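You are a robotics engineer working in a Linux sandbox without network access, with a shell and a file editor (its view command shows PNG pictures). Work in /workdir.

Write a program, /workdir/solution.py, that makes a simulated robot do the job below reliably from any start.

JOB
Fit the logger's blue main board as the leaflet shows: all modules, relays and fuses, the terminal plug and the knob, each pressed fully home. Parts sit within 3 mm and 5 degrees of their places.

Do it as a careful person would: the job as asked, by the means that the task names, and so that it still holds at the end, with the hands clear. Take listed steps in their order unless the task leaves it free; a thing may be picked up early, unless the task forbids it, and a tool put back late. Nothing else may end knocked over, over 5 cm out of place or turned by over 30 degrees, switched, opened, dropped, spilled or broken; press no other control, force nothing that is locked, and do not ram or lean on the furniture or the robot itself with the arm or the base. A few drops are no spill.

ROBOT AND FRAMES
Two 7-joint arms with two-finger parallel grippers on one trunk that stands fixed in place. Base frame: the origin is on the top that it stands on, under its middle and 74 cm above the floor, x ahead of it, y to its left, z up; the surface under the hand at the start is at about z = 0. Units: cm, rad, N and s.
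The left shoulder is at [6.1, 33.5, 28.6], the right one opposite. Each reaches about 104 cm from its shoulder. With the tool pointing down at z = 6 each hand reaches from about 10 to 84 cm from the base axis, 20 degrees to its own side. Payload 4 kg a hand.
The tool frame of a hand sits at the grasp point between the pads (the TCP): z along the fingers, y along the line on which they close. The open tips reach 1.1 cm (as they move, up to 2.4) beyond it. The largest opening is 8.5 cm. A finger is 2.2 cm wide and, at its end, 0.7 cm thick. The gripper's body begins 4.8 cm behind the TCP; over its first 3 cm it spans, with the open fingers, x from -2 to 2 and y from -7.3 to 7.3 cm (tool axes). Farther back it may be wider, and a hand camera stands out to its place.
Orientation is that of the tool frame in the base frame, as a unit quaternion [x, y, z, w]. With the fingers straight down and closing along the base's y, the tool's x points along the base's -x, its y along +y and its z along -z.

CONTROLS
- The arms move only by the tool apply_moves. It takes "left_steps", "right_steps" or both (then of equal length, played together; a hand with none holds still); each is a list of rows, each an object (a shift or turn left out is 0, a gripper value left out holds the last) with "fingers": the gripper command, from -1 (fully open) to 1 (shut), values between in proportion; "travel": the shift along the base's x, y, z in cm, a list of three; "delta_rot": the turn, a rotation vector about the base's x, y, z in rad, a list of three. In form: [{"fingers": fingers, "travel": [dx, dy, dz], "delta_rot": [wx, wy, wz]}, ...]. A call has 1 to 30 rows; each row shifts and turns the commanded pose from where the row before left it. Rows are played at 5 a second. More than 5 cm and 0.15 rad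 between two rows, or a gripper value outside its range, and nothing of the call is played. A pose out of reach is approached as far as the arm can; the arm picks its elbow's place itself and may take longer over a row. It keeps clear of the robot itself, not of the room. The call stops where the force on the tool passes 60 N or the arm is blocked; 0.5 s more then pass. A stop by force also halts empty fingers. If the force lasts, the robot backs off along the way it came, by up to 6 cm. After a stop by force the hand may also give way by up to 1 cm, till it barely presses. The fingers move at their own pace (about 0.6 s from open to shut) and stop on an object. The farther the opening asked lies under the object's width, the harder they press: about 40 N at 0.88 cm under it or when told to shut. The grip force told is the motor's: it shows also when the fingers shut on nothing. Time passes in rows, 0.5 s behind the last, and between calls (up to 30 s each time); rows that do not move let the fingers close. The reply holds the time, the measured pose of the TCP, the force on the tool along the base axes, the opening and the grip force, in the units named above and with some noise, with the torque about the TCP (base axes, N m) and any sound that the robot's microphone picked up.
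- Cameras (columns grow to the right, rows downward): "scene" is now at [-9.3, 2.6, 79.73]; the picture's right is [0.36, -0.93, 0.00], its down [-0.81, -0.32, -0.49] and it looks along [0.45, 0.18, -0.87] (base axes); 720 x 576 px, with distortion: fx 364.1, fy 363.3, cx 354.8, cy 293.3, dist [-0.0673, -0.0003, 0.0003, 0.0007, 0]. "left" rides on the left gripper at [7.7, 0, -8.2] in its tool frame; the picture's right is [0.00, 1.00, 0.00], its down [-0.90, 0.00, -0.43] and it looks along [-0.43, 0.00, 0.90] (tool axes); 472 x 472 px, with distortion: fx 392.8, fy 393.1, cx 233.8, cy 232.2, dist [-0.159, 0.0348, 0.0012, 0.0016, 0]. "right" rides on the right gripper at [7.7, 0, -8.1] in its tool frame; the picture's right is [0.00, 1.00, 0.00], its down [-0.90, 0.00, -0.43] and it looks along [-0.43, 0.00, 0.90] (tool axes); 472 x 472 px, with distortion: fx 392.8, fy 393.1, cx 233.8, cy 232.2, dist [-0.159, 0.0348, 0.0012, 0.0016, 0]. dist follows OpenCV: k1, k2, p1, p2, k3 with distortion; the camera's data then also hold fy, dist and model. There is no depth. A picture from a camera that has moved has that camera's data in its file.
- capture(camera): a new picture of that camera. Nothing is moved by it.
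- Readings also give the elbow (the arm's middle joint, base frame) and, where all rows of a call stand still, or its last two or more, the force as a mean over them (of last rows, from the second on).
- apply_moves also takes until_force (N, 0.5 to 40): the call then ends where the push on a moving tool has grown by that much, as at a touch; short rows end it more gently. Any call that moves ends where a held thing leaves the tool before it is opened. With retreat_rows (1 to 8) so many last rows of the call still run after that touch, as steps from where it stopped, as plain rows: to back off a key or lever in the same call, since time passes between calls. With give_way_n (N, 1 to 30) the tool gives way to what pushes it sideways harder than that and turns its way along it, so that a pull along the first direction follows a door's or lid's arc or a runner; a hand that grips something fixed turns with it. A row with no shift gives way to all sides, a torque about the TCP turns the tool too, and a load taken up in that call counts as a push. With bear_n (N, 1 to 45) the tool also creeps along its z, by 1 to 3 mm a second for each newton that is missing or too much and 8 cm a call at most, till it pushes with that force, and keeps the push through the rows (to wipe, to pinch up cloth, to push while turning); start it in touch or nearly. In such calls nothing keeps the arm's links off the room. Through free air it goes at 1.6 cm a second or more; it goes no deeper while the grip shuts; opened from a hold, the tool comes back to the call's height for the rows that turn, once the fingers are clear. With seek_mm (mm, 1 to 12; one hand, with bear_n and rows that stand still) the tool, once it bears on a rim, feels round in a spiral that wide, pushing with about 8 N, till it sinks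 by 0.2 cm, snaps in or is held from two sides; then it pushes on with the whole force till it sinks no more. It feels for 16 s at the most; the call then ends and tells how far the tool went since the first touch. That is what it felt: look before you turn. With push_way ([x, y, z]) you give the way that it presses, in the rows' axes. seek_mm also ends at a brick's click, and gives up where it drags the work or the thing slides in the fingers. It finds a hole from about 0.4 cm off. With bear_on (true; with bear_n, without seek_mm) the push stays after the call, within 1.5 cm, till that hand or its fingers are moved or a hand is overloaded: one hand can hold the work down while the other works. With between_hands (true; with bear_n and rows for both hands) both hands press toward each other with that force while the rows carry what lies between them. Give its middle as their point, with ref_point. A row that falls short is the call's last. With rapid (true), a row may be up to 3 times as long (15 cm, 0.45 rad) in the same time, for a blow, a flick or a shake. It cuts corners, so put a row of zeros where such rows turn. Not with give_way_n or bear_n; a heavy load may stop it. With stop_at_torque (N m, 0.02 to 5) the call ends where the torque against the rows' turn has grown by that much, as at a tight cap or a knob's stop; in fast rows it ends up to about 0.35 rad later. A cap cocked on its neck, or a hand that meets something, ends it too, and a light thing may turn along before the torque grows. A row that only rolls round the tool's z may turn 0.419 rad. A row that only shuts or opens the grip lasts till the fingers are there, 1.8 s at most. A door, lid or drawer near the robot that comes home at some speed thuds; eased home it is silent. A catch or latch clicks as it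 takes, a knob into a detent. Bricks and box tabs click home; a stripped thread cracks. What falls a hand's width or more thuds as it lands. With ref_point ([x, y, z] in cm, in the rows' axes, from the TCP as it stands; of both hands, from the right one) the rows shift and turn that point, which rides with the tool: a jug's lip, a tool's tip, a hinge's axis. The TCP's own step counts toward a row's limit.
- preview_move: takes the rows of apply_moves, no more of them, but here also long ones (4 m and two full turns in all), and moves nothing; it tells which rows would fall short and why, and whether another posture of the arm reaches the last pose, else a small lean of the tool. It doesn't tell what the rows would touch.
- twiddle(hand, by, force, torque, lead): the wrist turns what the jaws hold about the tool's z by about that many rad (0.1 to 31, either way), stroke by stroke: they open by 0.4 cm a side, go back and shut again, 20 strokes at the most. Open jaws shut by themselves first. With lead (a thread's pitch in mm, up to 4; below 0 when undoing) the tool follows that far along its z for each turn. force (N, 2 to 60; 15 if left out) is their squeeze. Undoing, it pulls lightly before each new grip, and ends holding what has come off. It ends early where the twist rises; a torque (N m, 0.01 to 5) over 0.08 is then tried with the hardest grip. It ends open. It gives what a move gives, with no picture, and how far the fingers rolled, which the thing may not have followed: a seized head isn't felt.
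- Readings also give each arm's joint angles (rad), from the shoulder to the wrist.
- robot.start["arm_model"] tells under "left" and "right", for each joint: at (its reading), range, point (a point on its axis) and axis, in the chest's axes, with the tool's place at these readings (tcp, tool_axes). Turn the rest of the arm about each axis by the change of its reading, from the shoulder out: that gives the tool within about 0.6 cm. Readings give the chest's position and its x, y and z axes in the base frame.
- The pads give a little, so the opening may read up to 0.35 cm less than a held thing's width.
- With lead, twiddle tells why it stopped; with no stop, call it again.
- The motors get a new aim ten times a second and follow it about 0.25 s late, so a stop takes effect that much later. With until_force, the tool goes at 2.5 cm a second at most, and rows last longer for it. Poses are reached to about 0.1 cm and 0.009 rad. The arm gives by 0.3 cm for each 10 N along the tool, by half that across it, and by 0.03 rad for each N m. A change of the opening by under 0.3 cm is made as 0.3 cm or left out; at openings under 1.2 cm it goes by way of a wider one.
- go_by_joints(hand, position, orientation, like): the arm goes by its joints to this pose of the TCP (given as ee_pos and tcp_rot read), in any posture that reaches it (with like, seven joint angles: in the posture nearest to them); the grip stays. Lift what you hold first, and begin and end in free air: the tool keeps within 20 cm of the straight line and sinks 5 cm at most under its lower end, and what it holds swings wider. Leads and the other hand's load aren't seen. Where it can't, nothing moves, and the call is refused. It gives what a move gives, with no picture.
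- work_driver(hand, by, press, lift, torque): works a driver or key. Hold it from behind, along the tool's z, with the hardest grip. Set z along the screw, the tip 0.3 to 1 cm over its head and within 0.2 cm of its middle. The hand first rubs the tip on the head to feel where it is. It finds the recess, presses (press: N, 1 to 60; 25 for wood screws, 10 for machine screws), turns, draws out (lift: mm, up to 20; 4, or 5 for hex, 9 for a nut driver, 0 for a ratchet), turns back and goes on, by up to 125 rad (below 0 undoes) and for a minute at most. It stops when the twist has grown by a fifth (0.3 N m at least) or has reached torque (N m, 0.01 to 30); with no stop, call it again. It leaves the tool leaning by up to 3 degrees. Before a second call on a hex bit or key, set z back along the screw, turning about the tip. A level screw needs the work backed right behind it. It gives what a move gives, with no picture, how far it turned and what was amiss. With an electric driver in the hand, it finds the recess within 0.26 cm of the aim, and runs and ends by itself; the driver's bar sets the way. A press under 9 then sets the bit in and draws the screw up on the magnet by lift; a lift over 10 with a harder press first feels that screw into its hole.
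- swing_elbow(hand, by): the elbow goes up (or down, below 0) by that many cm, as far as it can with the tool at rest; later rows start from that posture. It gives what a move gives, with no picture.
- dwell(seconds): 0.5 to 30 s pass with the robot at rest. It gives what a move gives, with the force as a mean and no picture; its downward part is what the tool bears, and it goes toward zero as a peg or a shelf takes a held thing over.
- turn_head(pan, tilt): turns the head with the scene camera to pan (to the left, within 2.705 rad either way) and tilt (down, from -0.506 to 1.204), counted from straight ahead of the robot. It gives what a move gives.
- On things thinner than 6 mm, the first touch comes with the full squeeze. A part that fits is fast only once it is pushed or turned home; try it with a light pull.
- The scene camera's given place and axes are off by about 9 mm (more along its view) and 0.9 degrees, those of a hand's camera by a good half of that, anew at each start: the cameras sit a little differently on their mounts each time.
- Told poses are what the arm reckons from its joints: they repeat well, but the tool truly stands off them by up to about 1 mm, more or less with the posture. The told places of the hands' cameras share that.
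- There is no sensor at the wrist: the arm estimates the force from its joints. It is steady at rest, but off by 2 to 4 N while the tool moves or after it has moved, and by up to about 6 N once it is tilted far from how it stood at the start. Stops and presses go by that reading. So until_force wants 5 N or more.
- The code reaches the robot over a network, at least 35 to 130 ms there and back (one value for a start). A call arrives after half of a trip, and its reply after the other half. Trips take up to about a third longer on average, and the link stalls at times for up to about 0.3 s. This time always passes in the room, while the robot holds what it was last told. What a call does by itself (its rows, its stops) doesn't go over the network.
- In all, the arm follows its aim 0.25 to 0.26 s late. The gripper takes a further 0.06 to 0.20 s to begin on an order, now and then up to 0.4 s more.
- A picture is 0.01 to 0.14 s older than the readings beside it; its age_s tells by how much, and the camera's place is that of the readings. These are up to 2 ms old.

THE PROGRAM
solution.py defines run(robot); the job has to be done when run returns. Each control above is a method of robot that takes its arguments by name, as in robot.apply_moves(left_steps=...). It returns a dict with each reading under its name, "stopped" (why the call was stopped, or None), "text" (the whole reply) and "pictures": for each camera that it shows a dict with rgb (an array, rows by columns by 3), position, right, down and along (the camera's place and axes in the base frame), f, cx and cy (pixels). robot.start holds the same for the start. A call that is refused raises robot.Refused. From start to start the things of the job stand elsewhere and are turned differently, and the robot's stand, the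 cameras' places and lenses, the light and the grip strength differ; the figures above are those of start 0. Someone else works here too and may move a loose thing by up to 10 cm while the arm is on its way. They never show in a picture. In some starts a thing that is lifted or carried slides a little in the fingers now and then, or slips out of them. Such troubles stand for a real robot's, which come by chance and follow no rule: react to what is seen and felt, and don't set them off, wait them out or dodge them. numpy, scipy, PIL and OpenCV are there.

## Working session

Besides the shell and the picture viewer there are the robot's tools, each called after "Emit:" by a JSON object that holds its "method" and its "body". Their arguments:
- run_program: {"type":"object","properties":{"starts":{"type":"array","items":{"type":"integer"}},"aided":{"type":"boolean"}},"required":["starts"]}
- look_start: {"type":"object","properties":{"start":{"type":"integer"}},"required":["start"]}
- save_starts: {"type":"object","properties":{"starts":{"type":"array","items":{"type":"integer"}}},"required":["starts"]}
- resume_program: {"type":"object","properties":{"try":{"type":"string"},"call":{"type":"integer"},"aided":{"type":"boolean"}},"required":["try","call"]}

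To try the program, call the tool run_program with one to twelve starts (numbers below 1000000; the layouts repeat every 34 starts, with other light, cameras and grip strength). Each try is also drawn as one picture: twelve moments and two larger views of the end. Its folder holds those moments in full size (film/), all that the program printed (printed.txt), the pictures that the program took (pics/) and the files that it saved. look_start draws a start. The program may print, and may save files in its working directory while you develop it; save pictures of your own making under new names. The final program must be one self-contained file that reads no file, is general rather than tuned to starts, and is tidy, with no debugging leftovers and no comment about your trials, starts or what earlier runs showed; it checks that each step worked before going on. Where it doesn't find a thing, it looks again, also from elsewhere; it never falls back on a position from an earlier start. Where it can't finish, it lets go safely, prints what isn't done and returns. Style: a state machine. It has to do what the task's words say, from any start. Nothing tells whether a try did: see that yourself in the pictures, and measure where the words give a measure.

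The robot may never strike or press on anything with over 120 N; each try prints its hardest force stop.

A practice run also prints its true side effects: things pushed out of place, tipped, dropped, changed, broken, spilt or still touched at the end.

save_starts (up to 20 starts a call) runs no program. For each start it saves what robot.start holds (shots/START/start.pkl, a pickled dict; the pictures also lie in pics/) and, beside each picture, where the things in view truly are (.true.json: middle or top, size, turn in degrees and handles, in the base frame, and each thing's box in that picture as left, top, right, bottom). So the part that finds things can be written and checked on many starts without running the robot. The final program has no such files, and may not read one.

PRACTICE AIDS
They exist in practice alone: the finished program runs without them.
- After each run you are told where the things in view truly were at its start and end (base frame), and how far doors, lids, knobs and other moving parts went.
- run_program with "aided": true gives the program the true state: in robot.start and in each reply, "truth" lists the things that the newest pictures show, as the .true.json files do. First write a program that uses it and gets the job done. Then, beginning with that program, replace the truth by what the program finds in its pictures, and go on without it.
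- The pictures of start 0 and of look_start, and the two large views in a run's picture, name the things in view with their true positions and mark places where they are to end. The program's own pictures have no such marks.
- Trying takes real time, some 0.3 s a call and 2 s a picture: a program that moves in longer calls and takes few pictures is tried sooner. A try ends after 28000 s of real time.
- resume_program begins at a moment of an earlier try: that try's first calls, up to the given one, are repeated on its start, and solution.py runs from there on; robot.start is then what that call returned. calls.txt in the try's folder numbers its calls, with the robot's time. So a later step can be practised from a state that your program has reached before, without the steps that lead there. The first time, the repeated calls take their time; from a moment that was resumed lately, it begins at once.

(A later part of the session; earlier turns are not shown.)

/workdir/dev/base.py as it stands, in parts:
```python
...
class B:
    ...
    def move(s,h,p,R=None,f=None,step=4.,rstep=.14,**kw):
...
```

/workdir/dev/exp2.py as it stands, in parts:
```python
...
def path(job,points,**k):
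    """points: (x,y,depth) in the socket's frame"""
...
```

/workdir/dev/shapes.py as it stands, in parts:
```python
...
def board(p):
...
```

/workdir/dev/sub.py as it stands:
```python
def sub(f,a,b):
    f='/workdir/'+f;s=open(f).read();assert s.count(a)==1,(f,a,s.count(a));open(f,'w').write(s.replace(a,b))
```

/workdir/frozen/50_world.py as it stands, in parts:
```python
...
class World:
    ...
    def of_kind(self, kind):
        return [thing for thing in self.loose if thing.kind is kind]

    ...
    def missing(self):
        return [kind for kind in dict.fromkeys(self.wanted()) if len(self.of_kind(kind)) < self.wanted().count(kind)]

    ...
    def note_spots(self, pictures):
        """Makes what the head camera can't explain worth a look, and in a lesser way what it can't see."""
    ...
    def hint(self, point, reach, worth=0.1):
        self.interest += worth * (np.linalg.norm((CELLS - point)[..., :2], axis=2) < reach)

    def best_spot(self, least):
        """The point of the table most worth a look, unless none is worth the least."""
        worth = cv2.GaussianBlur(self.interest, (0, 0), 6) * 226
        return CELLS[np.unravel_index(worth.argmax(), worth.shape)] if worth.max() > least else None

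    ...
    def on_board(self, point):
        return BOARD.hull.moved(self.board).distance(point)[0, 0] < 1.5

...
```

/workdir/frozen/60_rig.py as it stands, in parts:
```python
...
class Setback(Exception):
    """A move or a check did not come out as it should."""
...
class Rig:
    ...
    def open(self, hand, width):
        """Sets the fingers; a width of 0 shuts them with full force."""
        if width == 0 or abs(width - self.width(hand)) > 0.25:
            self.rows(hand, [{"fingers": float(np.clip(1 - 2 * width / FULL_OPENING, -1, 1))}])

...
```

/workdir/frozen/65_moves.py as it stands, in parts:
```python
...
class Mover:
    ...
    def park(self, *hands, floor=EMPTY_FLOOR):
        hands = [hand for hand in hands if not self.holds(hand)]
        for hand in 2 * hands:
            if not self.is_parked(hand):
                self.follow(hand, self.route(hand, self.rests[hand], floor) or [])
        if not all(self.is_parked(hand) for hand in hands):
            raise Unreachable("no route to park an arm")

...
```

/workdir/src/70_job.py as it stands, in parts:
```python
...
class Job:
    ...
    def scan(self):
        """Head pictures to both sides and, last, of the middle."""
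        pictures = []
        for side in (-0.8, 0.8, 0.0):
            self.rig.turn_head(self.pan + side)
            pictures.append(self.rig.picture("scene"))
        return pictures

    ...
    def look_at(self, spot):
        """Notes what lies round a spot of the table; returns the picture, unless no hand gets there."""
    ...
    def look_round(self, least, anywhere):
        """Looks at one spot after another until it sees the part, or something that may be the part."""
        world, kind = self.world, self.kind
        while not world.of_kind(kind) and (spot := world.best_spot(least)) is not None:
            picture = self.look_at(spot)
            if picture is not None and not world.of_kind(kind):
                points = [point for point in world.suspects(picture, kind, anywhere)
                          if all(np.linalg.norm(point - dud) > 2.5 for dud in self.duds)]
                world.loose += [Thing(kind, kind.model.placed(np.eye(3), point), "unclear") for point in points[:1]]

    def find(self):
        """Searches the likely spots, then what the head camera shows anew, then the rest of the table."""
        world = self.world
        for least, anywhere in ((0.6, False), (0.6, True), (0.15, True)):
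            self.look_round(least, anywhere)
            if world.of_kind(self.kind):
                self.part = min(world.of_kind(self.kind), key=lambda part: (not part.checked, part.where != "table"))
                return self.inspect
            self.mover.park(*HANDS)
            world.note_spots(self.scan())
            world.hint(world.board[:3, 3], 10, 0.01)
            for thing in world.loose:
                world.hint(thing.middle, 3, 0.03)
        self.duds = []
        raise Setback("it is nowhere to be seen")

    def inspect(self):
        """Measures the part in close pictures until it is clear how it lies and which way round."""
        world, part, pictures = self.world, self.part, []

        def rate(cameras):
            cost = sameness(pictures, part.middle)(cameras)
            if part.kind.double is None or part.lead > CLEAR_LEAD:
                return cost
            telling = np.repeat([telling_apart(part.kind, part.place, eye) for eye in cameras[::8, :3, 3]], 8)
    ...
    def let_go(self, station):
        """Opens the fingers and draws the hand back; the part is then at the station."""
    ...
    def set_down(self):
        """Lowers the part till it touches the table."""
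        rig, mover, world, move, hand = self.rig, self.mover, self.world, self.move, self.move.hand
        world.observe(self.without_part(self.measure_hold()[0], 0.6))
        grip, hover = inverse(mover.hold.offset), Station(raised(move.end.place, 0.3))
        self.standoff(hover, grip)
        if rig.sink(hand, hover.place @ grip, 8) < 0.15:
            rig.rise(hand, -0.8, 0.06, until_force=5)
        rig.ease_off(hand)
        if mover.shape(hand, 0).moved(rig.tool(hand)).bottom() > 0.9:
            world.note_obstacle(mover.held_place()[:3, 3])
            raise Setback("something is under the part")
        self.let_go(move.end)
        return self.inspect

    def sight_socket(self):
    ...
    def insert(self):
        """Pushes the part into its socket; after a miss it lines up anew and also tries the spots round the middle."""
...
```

View /workdir/runs/037_start18/film.png

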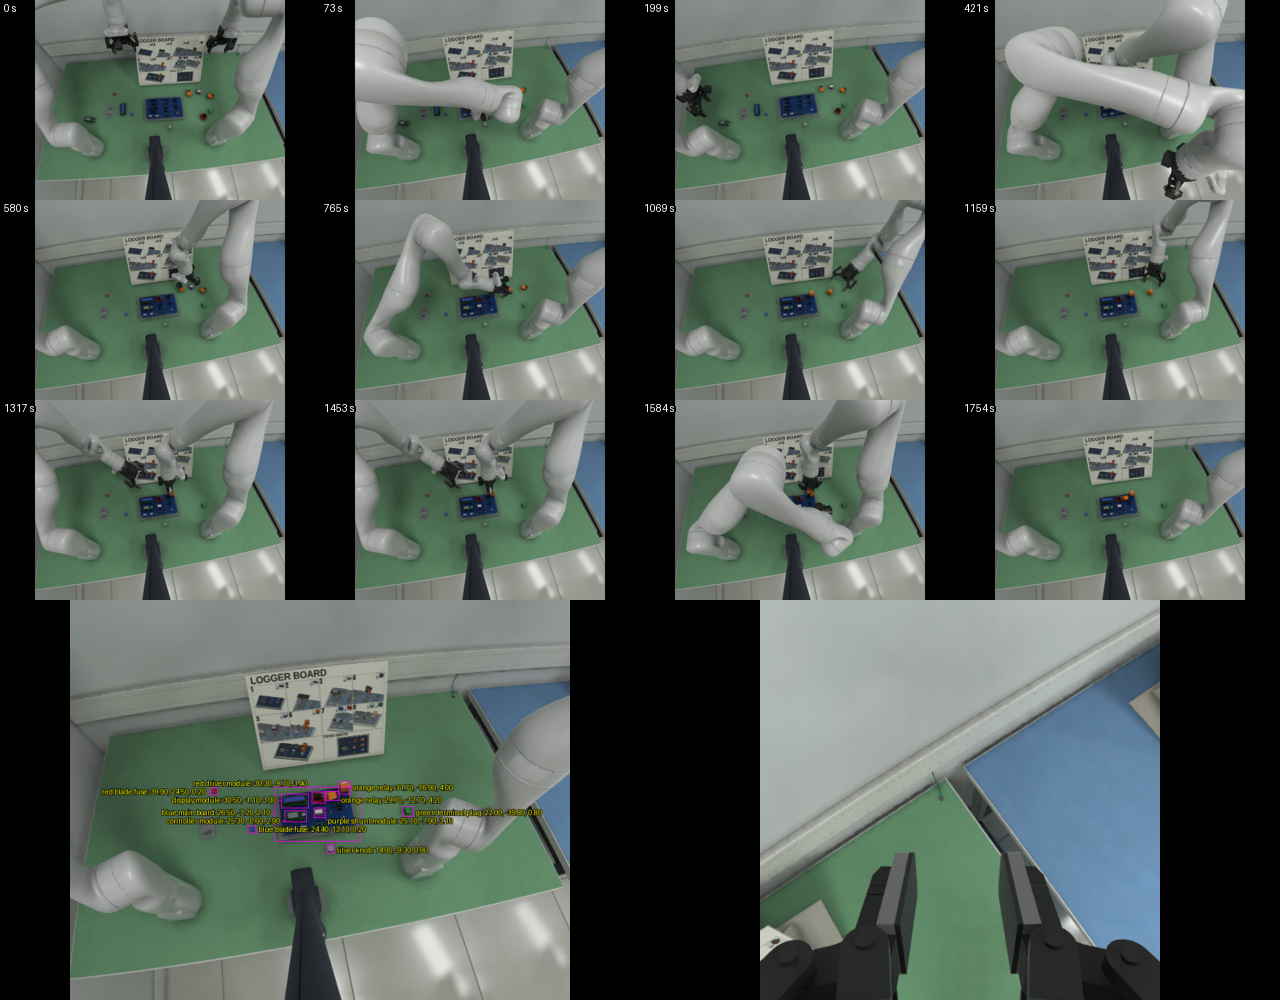

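```bash
cd /workdir && cat src/50_world.py
```

```text
# ---------------------------------------------------------------------------- what is where

TABLE_TOP = Boxes.of([(-200, 200, -200, 200, -20, 0)])
SURE, LIKELY = 0.58, 0.4    # scores of sightings
NEAR_BOARD = looseness(np.eye(4), (0.3, 0.3, 0.1), (0.004, 0.004, 0.02))
STILL_THERE = looseness(np.eye(4), (0.2, 0.2, 0.07), (0.001, 0.001, 0.1))
STILL_PROPPED = looseness(np.eye(4), (0.15, 0.15, 0.15), (0.01, 0.01, 0.03))


@dataclass(eq=False)
class Station:
    """A pose in which a part rests: on the "table", "propped" up, or at a socket of the "board"."""
    place: np.ndarray
    where: str = "table"
    cost: float = 0.0
    socket: np.ndarray = None


@dataclass(eq=False)
class Thing:
    """A thing at a place; lead is how sure it is that it doesn't lie the other way round."""
    kind: Kind
    place: np.ndarray
    where: str = "table"
    checked: bool = False
    lead: float = 0.0

    @property
    def middle(self):
        return carry(self.place, self.kind.model.middle)

    @property
    def solid(self):
        return self.kind.model.solid.moved(self.place)

    @property
    def bite(self):
        """How much deeper the tips go round a flat thing, so as not to ride over it; their squeeze lifts it as much."""
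        return 0.12 if self.middle[2] < 0.4 else 0.0

    def overlaps(self, other, depth):
        return self.solid.clearance(np.eye(4)[None], other.solid)[0] < -depth


def resting(kind, place):
    """The nearest pose in which a thing rests on the table, if it is near enough to be that; else None."""
    up, middle = place[2, :3], carry(place, kind.model.middle)
    side = kind.nearest_side(up)
    if kind.rolls:
        place = place @ flat_pose(0, 0, heading(up) - heading(side))
        up = place[2, :3]
    laid = kind.model.laid(lifting(place[:3, :3] @ side) @ place[:3, :3], *middle[:2])
    slant, lift = np.arccos(min(side @ up, 1)), middle[2] - carry(laid, kind.model.middle)[2]
    return laid if slant < 0.04 + 0.16 / kind.model.radius and lift < 0.45 else None


class World:
    """The room, the board with the steps that are fitted, the loose things, and where looking may pay."""

    def __init__(self):
        self.table = self.leaflet = self.board = self.overview = None
        self.walls, self.felt, self.loose, self.fitted = Boxes(), Boxes(), [], set()
        self.leaflet_margin, self.changes = 3.5, []
        self.interest = np.zeros(CELLS.shape[:2], np.float32)

    def seat(self, step):
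        return self.board @ SEATS[step]

    def assembly(self):
        """The board and what is fitted on it."""
        board = [] if self.board is None else [Thing(BOARD_KIND, self.board)]
        return board + [Thing(KINDS[STEPS[step][0]], self.seat(step)) for step in sorted(self.fitted)]

    def things(self, without=None):
        return self.assembly() + [thing for thing in self.loose if thing is not without]

    def of_kind(self, kind):
        return [thing for thing in self.loose if thing.kind is kind]

    def wanted(self):
        """The kinds that should lie about, each as many times as it should."""
        return [KINDS["stand"], *(KINDS[name] for step, (name, _, _) in enumerate(STEPS) if step not in self.fitted)]

    def missing(self):
        return [kind for kind in dict.fromkeys(self.wanted()) if len(self.of_kind(kind)) < self.wanted().count(kind)]

    def leaflet_box(self, margin):
        return Boxes() if self.leaflet is None else LEAFLET.moved(self.leaflet).grown(margin)

    def obstacles(self, without=None):
        return Boxes.join([TABLE_TOP, MAST, self.walls, self.felt, self.leaflet_box(self.leaflet_margin),
                           *(thing.solid for thing in self.things(without))])

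    def note_obstacle(self, point):
        self.felt = Boxes.join([self.felt, Boxes.of([(-0.5, 0.5, -0.5, 0.5, 0, 0.5)]).moved(flat_pose(*point[:2], 0))])

    def goals(self, step):
        return [Station(self.seat(step) @ twin, "board", 0, SEATS[step] @ twin) for twin in KINDS[STEPS[step][0]].twins]

    def seen(self, picture, leaflet=True):
        """The pixels that show the table top or things on it."""
        hidden = np.zeros(picture.size[::-1], np.uint8)
        paint_boxes(hidden, picture, Boxes.join([picture.blind, self.leaflet_box(0.8) if leaflet else Boxes()]), 1)
        paint_balls(hidden, picture, picture.limbs, 1)
        return (hidden == 0) & self.table.mask(picture, 1.0)

    def masked(self, picture, without=None):
        """The picture without what the known things hide."""
        return picture.behind(*(thing.solid for thing in self.things(without)))

    def evidence(self, picture, without=None):
        return Evidence(picture, self.seen(picture), self.things(without))

    def place_leaflet(self, picture, lead=12):
        seen = self.seen(picture.behind(BOARD.hull.grown(0.7).moved(self.board)), leaflet=False)
        self.leaflet = find_leaflet(picture, seen, self.table, self.board, self.leaflet, lead)

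    def place_board(self, picture):
        """Looks for the board all over a picture; returns the sighting if it is there."""
        evidence = Evidence(picture, self.seen(picture, leaflet=False))
        found = [search([evidence], BOARD_KIND, point, ON_TABLE) for point in evidence.seeds(BOARD_KIND, DECK, 2)]
        best = max(found, key=lambda sighting: sighting.merit, default=None)
        if best is None or best.gain < 300:
            return None
        self.board = best.place
        return best

    def note_spots(self, pictures):
        """Makes what the head camera can't explain worth a look, and in a lesser way what it can't see."""
        views = [self.evidence(picture) for picture in pictures]
        strange = np.max([lookup(view.picture, cv2.erode(view.strange, np.ones((2, 2), np.uint8)), CELLS + 0.7 * EZ)
                          for view in views], axis=0)
        hidden = ~np.any([lookup(view.picture, view.seen, CELLS) for view in views], axis=0)
        near = np.linalg.norm(CELLS - self.board[:3, 3], axis=2) < 52
        free = Boxes.join([MAST, self.leaflet_box(0.5)]).distance(CELLS).min(1).reshape(hidden.shape) > 0
        self.interest = ((strange.clip(0, 1) * (0.1 + near) + 0.02 * hidden * near + 0.001 + 0.002 * near)
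                         * free * (self.table.inset(CELLS) > 3)).astype(np.float32)

    def note_changes(self, picture):
        """Compares a head picture with the last one: what has turned up unexplained is worth a look."""
        before, fitted = self.overview or (picture, self.fitted)
        self.overview = picture, set(self.fitted)
        known = np.zeros(picture.size[::-1], np.uint8)
        newly = [Thing(KINDS[STEPS[step][0]], self.seat(step)) for step in self.fitted - fitted]
        paint_boxes(known, picture, Boxes.join(thing.solid.grown(0.6) for thing in self.loose + newly), 1)
        change = (np.abs(picture.smooth - before.smooth) / (np.minimum(picture.smooth, before.smooth) + 40)).max(2)
        fresh = ((cv2.blur(change, (3, 3)) > 0.25) & ~mat_mask(picture) & (known == 0)
                 & self.seen(picture) & self.seen(before))
        count, _, stats, middles = cv2.connectedComponentsWithStats(widened(fresh, 1).astype(np.uint8))
        for index in np.argsort(stats[1:count, cv2.CC_STAT_AREA]) + 1:
            if 30 < stats[index, cv2.CC_STAT_AREA] < 1500:
                point = picture.on_plane(middles[index], SOCKET_TOP)[0]
                self.changes.insert(0, point if self.on_board(point) else picture.on_plane(middles[index], 0.8)[0])
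                self.hint(self.changes[0], 3, 2.0)

    def hint(self, point, reach, worth=0.1):
        self.interest += worth * (np.linalg.norm((CELLS - point)[..., :2], axis=2) < reach)

    def best_spot(self, least):
        """The point of the table most worth a look, unless none is worth the least."""
        worth = cv2.GaussianBlur(self.interest, (0, 0), 6) * 226
        return CELLS[np.unravel_index(worth.argmax(), worth.shape)] if worth.max() > least else None

    def tick_off(self, point, picture=None):
        self.interest[np.linalg.norm(CELLS - point, axis=2) < 9] *= 0.3
        if picture is not None:
            inner = cv2.erode(self.seen(picture).astype(np.uint8), np.ones((41, 41), np.uint8), borderValue=0)
            self.interest[(lookup(picture, inner, CELLS) > 0) & (np.linalg.norm(CELLS - picture.eye, axis=2) < 45)] = 0

    def forget(self, thing):
        if thing in self.loose:
            self.loose.remove(thing)

    def plain(self, picture, point):
        """Whether a picture looks down on a point from near enough to judge what lies there."""
        way = picture.eye - point
        return np.linalg.norm(way) < 48 and unit(way)[2] > 0.55 and picture.shows(point, 8)[0]

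    def recheck(self, view, busy):
        """Forgets the loose things that are gone from a view and corrects the others; returns the doubted ones."""
        doubted = []
        for thing in [thing for thing in self.loose if thing is not busy and self.plain(view.picture, thing.middle)]:
            if view.judge(thing.kind, thing.place).in_view > 0.95:
                sighting = examine([view], thing.kind, thing.place, ON_TABLE)
                if sighting.quality < 0 and sighting.fit.support < 0.45:
                    self.forget(thing)
                    self.hint(thing.middle, 11)
                elif sighting.score > SURE and not thing.checked:
                    thing.place = sighting.place
                elif sighting.score < LIKELY and not thing.checked:
                    doubted.append(thing)
        return doubted

    def observe(self, picture, busy=None):
        """Checks the loose things in a picture, but for a busy one, and adds new ones, which may oust doubted ones."""
        seen, board = self.seen(picture), BOARD.hull.moved(self.board)
        doubted = self.recheck(Evidence(picture, seen, self.assembly()), busy)
        evidence = Evidence(picture, seen, [thing for thing in self.things() if thing not in doubted])
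        found = [search([evidence], kind, point, ON_TABLE) for kind in dict.fromkeys(self.wanted())
                 for point in evidence.seeds(kind, 0.8, 3) if self.plain(picture, point) and board.distance(point) > 0]
        missing, unsure = self.missing(), []
        for sighting in sorted(found, key=lambda sighting: -sighting.merit * (1 + 0.3 * (sighting.kind in missing))):
            thing = Thing(sighting.kind, sighting.place)
            rivals = [other for other in self.things() + unsure if thing.overlaps(other, 0.25)]
            if sighting.score > SURE and all(rival in doubted for rival in rivals):
                self.loose = [other for other in self.loose if other not in rivals] + [thing]
            elif sighting.score > LIKELY and not rivals:
                unsure.append(thing)

    def on_board(self, point):
        return BOARD.hull.moved(self.board).distance(point)[0, 0] < 1.5

    def suspects(self, picture, kind, anywhere):
        """Points in a picture where a kind of part may lie although it doesn't show as lying flat on the table."""
        self.changes = [point for point in self.changes if not any(
            np.linalg.norm(point - thing.middle) < thing.kind.model.radius for thing in self.loose)]
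        coloured = [point for point in self.evidence(picture).seeds(kind, 1.2, 3, 1.0)
                    if anywhere or not (self.on_board(point) or self.leaflet_box(2.0).distance(point).min() < 0)]
        return [point for point in self.changes + coloured if self.plain(picture, point)]

    def confirm(self, part, picture):
        """Whether a part is still in its place; the place is then made to suit this picture."""
        view = self.evidence(picture, part)
        sighting = examine([view], part.kind, part.place, STILL_THERE if part.where == "table" else STILL_PROPPED)
        quality = view.judge(part.kind, sighting.place).quality
        if sighting.fit.support < 0.5 and (quality < 0 or sighting.fit.support + quality < 0.45):
            return False
        part.place = sighting.place
        return True

    def settle(self, part, step, pictures):
        """Tells what a measured part rests on."""
        part.checked, part.where, laid = True, "propped", resting(part.kind, part.place)
        part.place = raised(part.place, max(-part.solid.bottom(), 0))
        if laid is not None:
            flat = Thing(part.kind, fit_pose(pictures, part.kind.model, laid, ON_TABLE, (4, 3, 2, 2)).place)
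            if not any(flat.overlaps(other, 0.2) for other in self.things(part)):
                part.place, part.where = flat.place, "table"
        for station in self.goals(step):
            off = difference(part.place, station.place, station.place[:3, 3])
            if np.hypot(*off[:2]) < 0.3 and off[2] < part.kind.lead - 0.25 and np.linalg.norm(off[3:]) < 0.27:
                part.where = station.where

    def sight_board(self, picture):
        """The board's pose as a close picture shows it, or None; a board that has shifted is followed."""
        picture = picture.behind(*(thing.solid.grown(0.1) for thing in self.loose))
        model = assembled(frozenset(self.fitted))
        fit = fit_pose([picture], model, self.board, NEAR_BOARD, (7, 4, 3, 2))
        if fit.support < 0.5:
            fit = max((fit_pose([picture], model, self.board @ flat_pose(x, y, 0), NEAR_BOARD, (10, 7, 4, 3, 2))
                       for x in (-0.6, 0, 0.6) for y in (-0.6, 0, 0.6)), key=lambda fit: fit.support)
        if fit.support < 0.42 or fit.count < 50:
            return None
        if np.abs(carry(fit.place, BOARD.low) - carry(self.board, BOARD.low))[:2].max() > 0.25:
            self.board = flattened(fit.place)
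        return fit.place

    def register(self, picture):
        """Makes a close picture's camera suit the board's place; tells whether the board shows there."""
        shown = self.sight_board(picture)
        if shown is not None:
            picture.pose = self.board @ inverse(shown) @ picture.pose
        return shown is not None

    def height_over_seat(self, step, picture, part=None):
        """How far above its home a slanting picture shows a step's part in its socket, or None if it isn't there."""
        kind, seat = KINDS[STEPS[step][0]], self.seat(step)
        others = [thing for thing in self.things(part) if not np.allclose(thing.place, seat)]
        view = Evidence(picture.behind(BOARD.solid.moved(self.board).grown(-0.1), *(t.solid for t in others[1:])),
                        self.seen(picture), others)
        prior = looseness(seat, (0.02, 0.02, 0.5), (0.03, 0.03, 0.02))
        found = [examine([view], kind, raised(seat, share * kind.lead), prior, backdrop=None) for share in (0, 0.5, 1)]
        best = max(found, key=lambda sighting: sighting.fit.support)
        there = best.fit.support > 0.5 and best.fit.count > 25 and best.gain > -0.8 * kind.model.radius ** 2
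        return (best.place - seat)[2, 3] if there else None

    def measure(self, part, pictures):
        """Fits a part freely in several pictures; returns the sighting, and its lead over the part's double."""
        kind, views = part.kind, [self.evidence(picture, part) for picture in pictures]
        sighting = examine(views, kind, part.place, ANYWHERE)
        if sighting.score < 0.7:
            points = [min(view.seeds(kind, part.middle[2], 3), key=lambda point: np.linalg.norm(point - part.middle),
                          default=part.middle) for view in views]
            eyes = np.array([picture.eye for picture in pictures])
            other = search(views, kind, crossing(eyes, unit(points - eyes)), ANYWHERE)
            sighting = max(sighting, other, key=lambda sighting: sighting.merit)
        if kind.double is None:
            return sighting, np.inf
        double = examine(views, kind, sighting.place @ kind.double, ANYWHERE)
        lead = lead_over_double(views, kind, sighting.place, double.place)
        for sign, found in ((1, sighting), (-1, double)):
            lead += sign * part.lead * (np.linalg.norm(difference(found.place, part.place)[3:]) < 0.6)
        return (sighting, lead) if lead > 0 else (double, -lead)
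```

```bash
cd /workdir && python3 - <<'E'
import sys
sys.path.insert(0,'dev')
from sub import sub
sub('src/70_job.py','''        """Looks at one spot after another until it sees the part, or something that may be the part."""
        world, kind = self.world, self.kind
        while not world.of_kind(kind) and (spot := world.best_spot(least)) is not None:
            picture = self.look_at(spot)
            if picture is not None and not world.of_kind(kind):''','''        """Looks at one spot after another until it sees each part of the step's kind, or something that may be it."""
        world, kind = self.world, self.kind
        while kind in world.missing() and (spot := world.best_spot(least)) is not None:
            picture = self.look_at(spot)
            if picture is not None and kind in world.missing():''')
s=open('src/70_job.py').read()
a=s.index('    def find(self):');b=s.index('    def inspect(self):')
sub('src/70_job.py',s[a:b],'''    def find(self):
        """Searches the likely spots, then what the head camera shows anew, then the rest of the table.

        Of two like parts both are searched for, and one that lies on the board is taken first.
        """
        world = self.world
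        for least, anywhere in ((0.6, False), (0.6, True), (0.15, True)):
            self.look_round(least, anywhere)
            if self.kind not in world.missing():
                break
            self.mover.park(*HANDS)
            world.note_spots(self.scan())
            world.hint(world.board[:3, 3], 10, 0.01)
            for thing in world.loose:
                world.hint(thing.middle, 3, 0.03)
        else:
            self.duds = []
        if not world.of_kind(self.kind):
            raise Setback("it is nowhere to be seen")
        self.part = min(world.of_kind(self.kind), key=lambda part: (
            part.where != "unclear", not world.on_board(part.middle), not part.checked, part.where != "table"))
        return self.inspect

''')
sub('src/70_job.py','''        self.let_go(move.end)
        return self.inspect
''','''        self.let_go(move.end)
        return self.overlook if self.kind in world.missing() else self.inspect
''')
E
cat dev/res.sh dev/use_dev.sh; sh dev/res.sh 037_start18 376 overlook; cat solution.py; sed -n '370,380p' runs/037_start18/calls.txt
```

```text
#!/bin/sh
# res.sh RUNFOLDER CALL STATE ["python edit lines"]
rm -rf /workdir/frozen; cp -r /workdir/src /workdir/frozen
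cat > /workdir/solution.py <<X
import sys,os;sys.path.insert(0,'/workdir/dev');os.environ['SRC']='/workdir/frozen'
from devrun import *
import devrun
def edit(job):
    for k,v in World().__dict__.items(): job.world.__dict__.setdefault(k,v)
    $4
def run(robot):
    devrun.T0=time.time();resume(robot,'/workdir/runs/$1',$2,'$3',edit)
X
# use_dev.sh ["DROP dict"] [seed]
rm -rf /workdir/frozen; cp -r /workdir/src /workdir/frozen
printf 'import sys,os\nos.environ["SRC"]="/workdir/frozen"\nos.environ["DROP"]="%s"\nos.environ["SEED"]="%s"\nsys.path.insert(0,"/workdir/dev")\nfrom devrun import run\n' "${1:-None}" "${2:-0}" > /workdir/solution.py
import sys,os;sys.path.insert(0,'/workdir/dev');os.environ['SRC']='/workdir/frozen'
from devrun import *
import devrun
def edit(job):
    for k,v in World().__dict__.items(): job.world.__dict__.setdefault(k,v)
    
def run(robot):
    devrun.T0=time.time();resume(robot,'/workdir/runs/037_start18',376,'overlook',edit)
370 802.3 s apply_moves
371 803.9 s apply_moves
372 804.8 s apply_moves
373 804.9 s capture
374 806.2 s apply_moves
375 809.8 s go_by_joints
376 812.7 s go_by_joints
377 815.5 s go_by_joints
378 818.3 s go_by_joints
379 821.0 s go_by_joints
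380 822.3 s go_by_joints
```

Emit:
{"method": "resume_program", "body": {"try": "037_start18", "call": 376, "aided": true}}

```text
start 18: the program ran to its end; ended at 1727 s after 451 calls; force stops 0; side effects: none; picture: runs/038_start18/film.png
truly, at the start (base frame, cm): blue main board middle [26.5, -7.2, 2.1], turned -91.0 degrees; display module middle [28.1, 18.1, 0.9], turned 1.0 degrees; controller module middle [22.9, 38.3, 0.9], turned -105.0 degrees; red driver module middle [18.6, -30.4, 1.4], turned 137.0 degrees; purple shunt module middle [36.5, -31.2, 1.0], turned 75.0 degrees; orange relay middle [35.9, -24.4, 1.1], turned -92.0 degrees; orange relay middle [32.5, -38.5, 1.1], turned -165.0 degrees; red blade fuse middle [39.9, 24.5, 0.2], turned 10.0 degrees; blue blade fuse middle [24.4, 13.1, 0.2], turned 17.0 degrees; green terminal plug middle [22.0, -35.8, 0.8], turned -173.0 degrees; silver knob middle [14.0, -9.3, 0.9], turned 69.0 degrees; logger leaflet middle [54.5, -13.5, 13.3], turned -91.0 degrees; fuse stand middle [27.5, 26.5, 0.6], turned -90.0 degrees
truly, at the end (base frame, cm): blue main board middle [26.5, -7.2, 2.1], turned -91.0 degrees; display module middle [30.5, -1.1, 3.0], turned -91.0 degrees; controller module middle [25.3, -0.6, 2.9], turned -91.0 degrees; red driver module middle [30.3, -8.7, 3.4], turned -91.0 degrees; purple shunt module middle [25.1, -7.9, 3.1], turned -91.0 degrees; orange relay middle [30.6, -14.5, 4.0], turned -91.0 degrees; orange relay middle [26.2, -14.4, 4.0], turned -92.0 degrees; red blade fuse middle [21.4, 1.5, 3.1], turned -91.0 degrees; blue blade fuse middle [21.3, -2.5, 3.3], turned -91.0 degrees; green terminal plug middle [21.2, -7.8, 3.2],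 turned -91.0 degrees; silver knob middle [21.9, -14.7, 3.9], turned 169.0 degrees
All parts are fitted.SUMMARY calls 827 pics 824 t 1727 real 550 (robot 429) fitted 10 setbacks 6:inspect:an't be made out x2;
```

```bash
cd /workdir; grep -v 'sight_board\|leaflet\|  #' runs/038_start18/log.txt | cut -c1-170 | head -130; OMP_NUM_THREADS=1 python3 dev/tilts.py "(3,4,5,8)" 37 | cut -c1-190
```

```text
[overlook] step 4 #376 pic 373 t 813 real 0 (robot 0)
   changes [[32.4, -16.7, 2.7], [34.5, -39.4, 0.8]] pic 381
[find] step 4 #381 pic 381 t 822 real 5 (robot 4)
[inspect] step 4 #385 pic 385 t 830 real 10 (robot 7)
   measure relay (31.83 -16.24 1.92 y-84.5 t5.0) g56.1 q0.85 s0.66 n331 sc0.76 lead 5.48 TRUE d[ 0.01  0.09 -0.15] y-84 t4 pic 393
   settle propped (31.83 -16.24 1.92 y-84.5 t5.0)  TRUE d[ 0.01  0.09 -0.15] y-84 t4
[plan] step 4 #393 pic 393 t 852 real 22 (robot 14)
   plan right w2.16 5l>0 board (30.55 -14.45 2.01 y-91.3 t0.0) cost 1.4
[approach] step 4 #394 pic 394 t 852 real 23 (robot 15)
   confirm True (31.80 -16.24 1.95 y-84.3 t4.9)  TRUE d[-0.01  0.09 -0.12] y-84 t4 pic 398
[pick] step 4 #401 pic 398 t 866 real 27 (robot 19)
   gripped [-0.01 -0.06 -0.01 -0.66 -0.04  0.3 ] sup 0.78 n 105 marks 131 pic 403 TRUE d[-0.03  0.12 -0.11] y-84/-85 t3/5
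[carry] step 4 #404 pic 403 t 868 real 29 (robot 21)
[watch] step 4 #405 pic 403 t 870 real 30 (robot 21)
[line_up] step 4 #408 pic 403 t 878 real 34 (robot 25)
   held [0.01 0.02 0.   0.01 0.03 0.02] sup 0.89 n 116 pic 409 TRUE d[ 0.    0.05 -0.12] y-91/-91 t1/0
   watched [ 0.03  0.02 -0.03  0.17  0.04  0.14] sup 0.81 n 220 pic 410 TRUE d[ 0.01  0.13 -0.09] y-91/-91 t1/0
   held [-0.02  0.01 -0.01  0.13 -0.02 -0.01] sup 0.93 n 122 pic 412 TRUE d[ 0.03  0.07 -0.09] y-91/-91 t2/0
   watched [-0.02  0.   -0.01  0.28 -0.03  0.19] sup 0.91 n 236 pic 413 TRUE d[0.04 0.07 0.02] y-91/-92 t2/0
[insert] step 4 #414 pic 413 t 884 real 42 (robot 30)
[verify] step 4 #417 pic 413 t 891 real 46 (robot 35)
   height 4 -0.00 0.00 g33.2 q0.73 s0.88 n244 sc0.80 | -0.00 g33.2 q0.73 s0.89 n247 sc0.81 | 0.35 g26.4 q0.55 s0.33 n93 sc0.44 pic 424
[next_step] step 4 #424 pic 424 t 904 real 52 (robot 40)
[overlook] step 5 #424 pic 424 t 904 real 52 (robot 40)
   changes [[31.8, -17.9, 2.7]] pic 428
[find] step 5 #428 pic 428 t 912 real 56 (robot 43)
[inspect] step 5 #428 pic 428 t 912 real 56 (robot 43)
   measure relay (34.04 -41.51 1.05 y168.1 t89.2) g62.1 q0.89 s0.68 n372 sc0.78 lead 3.40 TRUE d[ 0.14  0.09 -0.02] y168 t90 pic 435
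   settle table (34.03 -41.52 1.08 y167.9 t90.0)  TRUE d[ 0.14  0.07 -0.02] y168 t90
[plan] step 5 #435 pic 435 t 925 real 63 (robot 48)
   plan right w2.78 55h>35l board (26.15 -14.35 2.01 y-91.3 t0.0) cost 5.4
[approach] step 5 #436 pic 436 t 925 real 65 (robot 49)
   confirm True (33.92 -41.59 1.09 y167.9 t90.0)  TRUE d[ 0.03  0.01 -0.01] y168 t90 pic 442
[pick] step 5 #445 pic 442 t 945 real 71 (robot 55)
   gripped [-0.   -0.    0.01  0.05  0.03  0.08] sup 0.86 n 134 marks 152 pic 447 TRUE d[-0.03  0.09 -0.02] y168/168 t90/90
[carry] step 5 #448 pic 447 t 947 real 73 (robot 57)
[watch] step 5 #451 pic 447 t 957 real 78 (robot 61)
[line_up] step 5 #455 pic 447 t 970 real 84 (robot 67)
   held [ 0.03 -0.03  0.02 -0.06 -0.02  0.06] sup 0.83 n 126 pic 456 TRUE d[-0.07  0.09  0.  ] y-91/-91 t0/0
   watched [ 0.06 -0.01  0.01 -0.09  0.06 -0.16] sup 0.81 n 304 pic 457 TRUE d[-0.04  0.07 -0.  ] y-91/-91 t0/0
   held [ 0.   -0.02  0.   -0.06  0.02  0.05] sup 0.61 n 43 pic 459 TRUE d[-0.06  0.07 -0.04] y-91/-91 t1/0
   watched [-0.06 -0.03  0.06 -0.14  0.05  0.06] sup 0.73 n 216 pic 460 TRUE d[-0.04  0.08 -0.05] y-91/-91 t1/1
[insert] step 5 #461 pic 460 t 976 real 93 (robot 73)
[verify] step 5 #464 pic 460 t 983 real 98 (robot 78)
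   height 5 -0.05 -0.04 g30.4 q0.82 s0.69 n193 sc0.76 | -0.05 g30.5 q0.83 s0.70 n195 sc0.76 | 0.65 g18.5 q0.47 s0.29 n85 sc0.38 pic 469
[next_step] step 5 #469 pic 469 t 992 real 102 (robot 81)
[overlook] step 6 #469 pic 469 t 992 real 102 (robot 81)
[find] step 6 #474 pic 474 t 1004 real 107 (robot 85)
[inspect] step 6 #498 pic 498 t 1052 real 130 (robot 104)
   measure red fuse (13.61 -8.39 2.37 y10.3 t126.2) g-3.4 q-0.32 s0.23 n87 sc-0.07 lead inf TRUE d[-26.04 -33.61   1.61] y10 t88 pic 502
  !! SETBACK in inspect step 6 #502: it can't be made out
Setback (red fuse): it can't be made out.
[recover] step 6 #502 pic 502 t 1061 real 137 (robot 108)
[overlook] step 6 #503 pic 502 t 1063 real 138 (robot 108)
[find] step 6 #507 pic 507 t 1070 real 141 (robot 111)
[inspect] step 6 #544 pic 544 t 1149 real 178 (robot 141)
   measure red fuse (22.32 -4.53 -1.40 y-22.9 t90.1) g0.0 q-1.00 s0.23 n87 sc-0.75 lead inf TRUE d[-17.95 -29.9   -1.6 ] y10 t88 pic 550
  !! SETBACK in inspect step 6 #550: it can't be made out
Setback (red fuse): it can't be made out.
[recover] step 6 #550 pic 550 t 1160 real 186 (robot 145)
[overlook] step 6 #551 pic 550 t 1164 real 187 (robot 146)
[find] step 6 #554 pic 554 t 1169 real 190 (robot 149)
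   + red fuse (39.86 25.57 0.19 y9.6 t88.4) TRUE d[0.12 0.14 0.01] y10 t88 pic 557
[inspect] step 6 #557 pic 557 t 1175 real 194 (robot 151)
   measure red fuse (39.83 25.54 0.09 y10.1 t88.3) g16.5 q0.95 s0.88 n288 sc0.92 lead inf TRUE d[ 0.1   0.11 -0.08] y10 t88 pic 563
   settle table (39.83 25.51 0.17 y9.3 t88.4)  TRUE d[ 0.08  0.07 -0.01] y10 t88
[plan] step 6 #563 pic 563 t 1186 real 199 (robot 156)
   plan left w1.80 3l>3l table (40.00 25.95 0.19 y0.0 t88.4) cost 3.0
[approach] step 6 #564 pic 564 t 1186 real 206 (robot 157)
   confirm True (39.81 25.50 0.15 y9.9 t88.4)  TRUE d[ 0.07  0.06 -0.02] y10 t88 pic 567
[pick] step 6 #570 pic 567 t 1201 real 211 (robot 161)
   gripped [-0.01 -0.07 -0.   -1.63 -0.    0.98] sup 0.92 n 105 marks 114 pic 572 TRUE d[ 0.15 -0.02 -0.1 ] y10/9 t88/88
[carry] step 6 #573 pic 572 t 1203 real 213 (robot 163)
[set_down] step 6 #574 pic 572 t 1204 real 214 (robot 164)
   held [-0.    0.01 -0.    0.1  -0.    0.04] sup 0.89 n 101 pic 575 TRUE d[ 0.11  0.05 -0.09] y0/-1 t88/88
[inspect] step 6 #580 pic 575 t 1214 real 219 (robot 169)
   measure red fuse (40.00 26.01 0.08 y0.6 t87.5) g16.0 q0.93 s0.87 n269 sc0.90 lead inf TRUE d[ 0.11  0.06 -0.08] y1 t88 pic 591
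   settle table (40.01 25.96 0.17 y0.3 t88.4)  TRUE d[ 0.11  0.01 -0.  ] y1 t88
[plan] step 6 #591 pic 591 t 1235 real 227 (robot 177)
   plan left w1.80 58h>30l board (21.32 1.57 2.11 y-91.3 t0.0) cost 7.0
[approach] step 6 #592 pic 592 t 1235 real 229 (robot 177)
   confirm True (40.01 26.01 0.16 y0.6 t88.4)  TRUE d[ 0.12  0.06 -0.01] y1 t88 pic 598
[pick] step 6 #601 pic 598 t 1255 real 237 (robot 184)
   gripped [ 0.01  0.13  0.01 -0.38 -0.01  0.35] sup 0.92 n 99 marks 101 pic 603 TRUE d[ 0.16 -0.03  0.01] y-1/0 t88/88
[carry] step 6 #604 pic 603 t 1258 real 239 (robot 187)
[watch] step 6 #607 pic 603 t 1267 real 244 (robot 192)
[line_up] step 6 #611 pic 603 t 1276 real 249 (robot 196)
   held [ 0.1  -0.16  0.14  0.35  2.99 -0.27] sup 0.94 n 91 pic 612 TRUE d[ 0.17  0.03 -0.08] y-91/-91 t1/3
   watched [ 0.12 -0.16  0.11  0.05  0.06 -0.11] sup 0.81 n 170 pic 613 TRUE d[ 0.2   0.03 -0.07] y-91/-91 t1/1
   held [ 0.01 -0.02  0.01 -0.04  0.01  0.06] sup 0.95 n 92 pic 615 TRUE d[ 0.14 -0.01 -0.09] y-91/-91 t1/0
   watched [-0.07 -0.02  0.11 -0.02  0.75  0.08] sup 0.89 n 193 pic 616 TRUE d[ 0.02 -0.01 -0.14] y-91/-91 t1/1
[insert] step 6 #617 pic 616 t 1281 real 256 (robot 202)
[verify] step 6 #620 pic 616 t 1288 real 261 (robot 206)
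   height 6 -0.04 -0.04 g5.4 q0.63 s0.97 n101 sc0.80 | 0.27 g3.2 q0.36 s0.33 n43 sc0.34 | 0.53 g1.1 q0.12 s0.18 n26 sc0.15 pic 627
[next_step] step 6 #627 pic 627 t 1299 real 267 (robot 211)
[overlook] step 7 #627 pic 627 t 1299 real 267 (robot 211)
[find] step 7 #631 pic 631 t 1307 real 270 (robot 214)
[inspect] step 7 #631 pic 631 t 1307 real 270 (robot 214)
   measure blue fuse (24.17 14.05 0.04 y17.4 t86.7) g17.3 q0.98 s0.96 n345 sc0.97 lead inf TRUE d[ 0.06  0.05 -0.1 ] y17 t88 pic 638
   settle table (24.16 14.07 0.17 y17.7 t88.4)  TRUE d[ 0.05  0.07 -0.01] y17 t88
[plan] step 7 #638 pic 638 t 1323 real 278 (robot 220)
   plan left w1.80 8l>8l table (38.00 19.95 0.19 y0.0 t88.4) cost 3.9
[approach] step 7 #639 pic 639 t 1323 real 291 (robot 221)
   confirm True (24.19 14.03 0.14 y16.9 t88.4)  TRUE d[ 0.06  0.02 -0.03] y17 t88 pic 646
[pick] step 7 #649 pic 646 t 1354 real 301 (robot 231)
   gripped [-0.04 -0.07 -0.01 -1.72  0.    1.45] sup 0.94 n 101 marks 108 pic 651 TRUE d[ 0.05 -0.02 -0.19] y17/16 t88/88
[carry] step 7 #652 pic 651 t 1356 real 303 (robot 233)
[set_down] step 7 #653 pic 651 t 1359 real 304 (robot 234)
   held [-0.02  0.   -0.01 -0.    0.02 -0.05] sup 0.85 n 91 pic 654 TRUE d[ 0.05  0.02 -0.09] y0/-1 t88/88
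[inspect] step 7 #659 pic 654 t 1368 real 309 (robot 239)
   measure blue fuse (38.01 19.94 0.07 y1.5 t87.0) g16.7 q0.97 s0.98 n331 sc0.97 lead inf TRUE d[ 0.13 -0.01 -0.08] y1 t88 pic 668
   settle table (38.01 19.93 0.18 y1.5 t88.4)  TRUE d[ 0.13 -0.02  0.01] y1 t88
[plan] step 7 #668 pic 668 t 1384 real 316 (robot 245)
   plan left w1.80 58h>30l board (21.23 -2.43 2.12 y-91.3 t0.0) cost 7.3
[approach] step 7 #669 pic 669 t 1384 real 326 (robot 246)
   confirm True (38.03 19.97 0.18 y1.2 t88.4)  TRUE d[0.15 0.02 0.  ] y1 t88 pic 674
[pick] step 7 #677 pic 674 t 1407 real 335 (robot 254)
   gripped [-0.02  0.11 -0.02 -0.17 -0.01  0.07] sup 0.85 n 91 marks 101 pic 679 TRUE d[0.17 0.   0.02] y1/1 t88/88
[carry] step 7 #680 pic 679 t 1410 real 336 (robot 256)
[watch] step 7 #684 pic 679 t 1419 real 342 (robot 261)
[line_up] step 7 #688 pic 679 t 1430 real 348 (robot 267)
   held [ 0.21 -0.13 -0.09  0.08  1.63 -0.02] sup 0.82 n 80 pic 689 TRUE d[ 0.25 -0.03 -0.08] y-90/-91 t1/1
   watched [ 0.09 -0.17  0.02 -0.17  0.24  0.09] sup 0.84 n 161 pic 690 TRUE d[ 0.09  0.02 -0.12] y-90/-91 t1/0
   held [-0.01 -0.03 -0.01  0.02  0.01 -0.  ] sup 0.90 n 74 pic 692 TRUE d[ 0.1   0.1  -0.11] y-91/-91 t1/1
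   watched [-0.06 -0.03  0.04  0.02  0.06  0.01] sup 0.88 n 167 pic 693 TRUE d[ 0.03  0.1  -0.12] y-91/-91 t1/0
[insert] step 7 #694 pic 693 t 1436 real 357 (robot 273)
[verify] step 7 #697 pic 693 t 1444 real 363 (robot 279)
   height 7 0.08 0.08 g2.2 q0.65 s0.70 n83 sc0.67 | 0.08 g2.1 q0.67 s0.71 n85 sc0.69 | 0.82 g0.8 q0.22 s0.42 n57 sc0.32 pic 704
[next_step] step 7 #704 pic 704 t 1458 real 369 (robot 285)
[overlook] step 8 #704 pic 704 t 1458 real 369 (robot 285)
3 0 037_start18 d-0.08,0.01 right w2.20 0>0 t1/1 t2/0 SNAP 20N(z-0.19 r-0.2,-0.1)
3 0 037_start20 d-0.05,-0.03 left w2.20 0>0 t1/0 t1/0 SNAP 20N(z-0.01 r-0.1,-0.1)
3 0 037_start21 d-0.05,-0.03 right w2.20 5l>5l t0/0 t0/0 20N(z0.66 r0.1,0.1) SNAP seek(z0.01 r-0.0,-0.1) 20N(z-0.04 r0.1,-0.1)
3 0 037_start26 d-0.02,0.02 right w2.20 0>0 t0/0 t0/0 SNAP 20N(z-0.04 r-0.0,0.0)
4 0 037_start21 d-0.05,-0.05 right w2.16 10l>10l t0/0 t1/0 SNAP 20N(z-0.03 r-0.2,0.1)
4 1 037_start20 d-0.05,-0.05 right w2.78 55h>35l t1/0 t1/0 SNAP 20N(z0.03 r-0.1,-0.1)
4 1 037_start26 d0.04,-0.04 right w2.78 55h>35l t0/0 t0/0 SNAP 20N(z-0.00 r-0.4,0.0)
5 0 037_start21 d-0.10,-0.05 right w2.78 60h>30l t0/0 t0/0 SNAP 20N(z0.03 r-0.0,-0.0)
5 0 037_start26 d-0.02,-0.03 right w2.78 35l>55h t0/0 t0/0 SNAP 20N(z-0.05 r-0.5,-0.2)
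5 1 037_start20 d-0.10,-0.05 right w2.78 45l>45h t0/0 t0/0 SNAP 20N(z-0.07 r-0.2,-0.1)
8 0 037_start26 d-0.08,0.04 right w2.39 60h>30l t1/1 t1/1 20N(z0.71 r-0.4,0.0) SNAP seek(z-0.00 r-0.8,-0.6) 20N(z-0.03 r-0.8,-0.3)
8 1 037_start20 d-0.09,-0.03 left w1.47 0>0 t1/1 t2/0 SNAP 20N(z-0.02 r-0.3,0.3)
8 1 037_start21 d-0.09,-0.03 left w2.39 30l>60h SNAP 20N(z-0.03 r0.7,-0.2)
```

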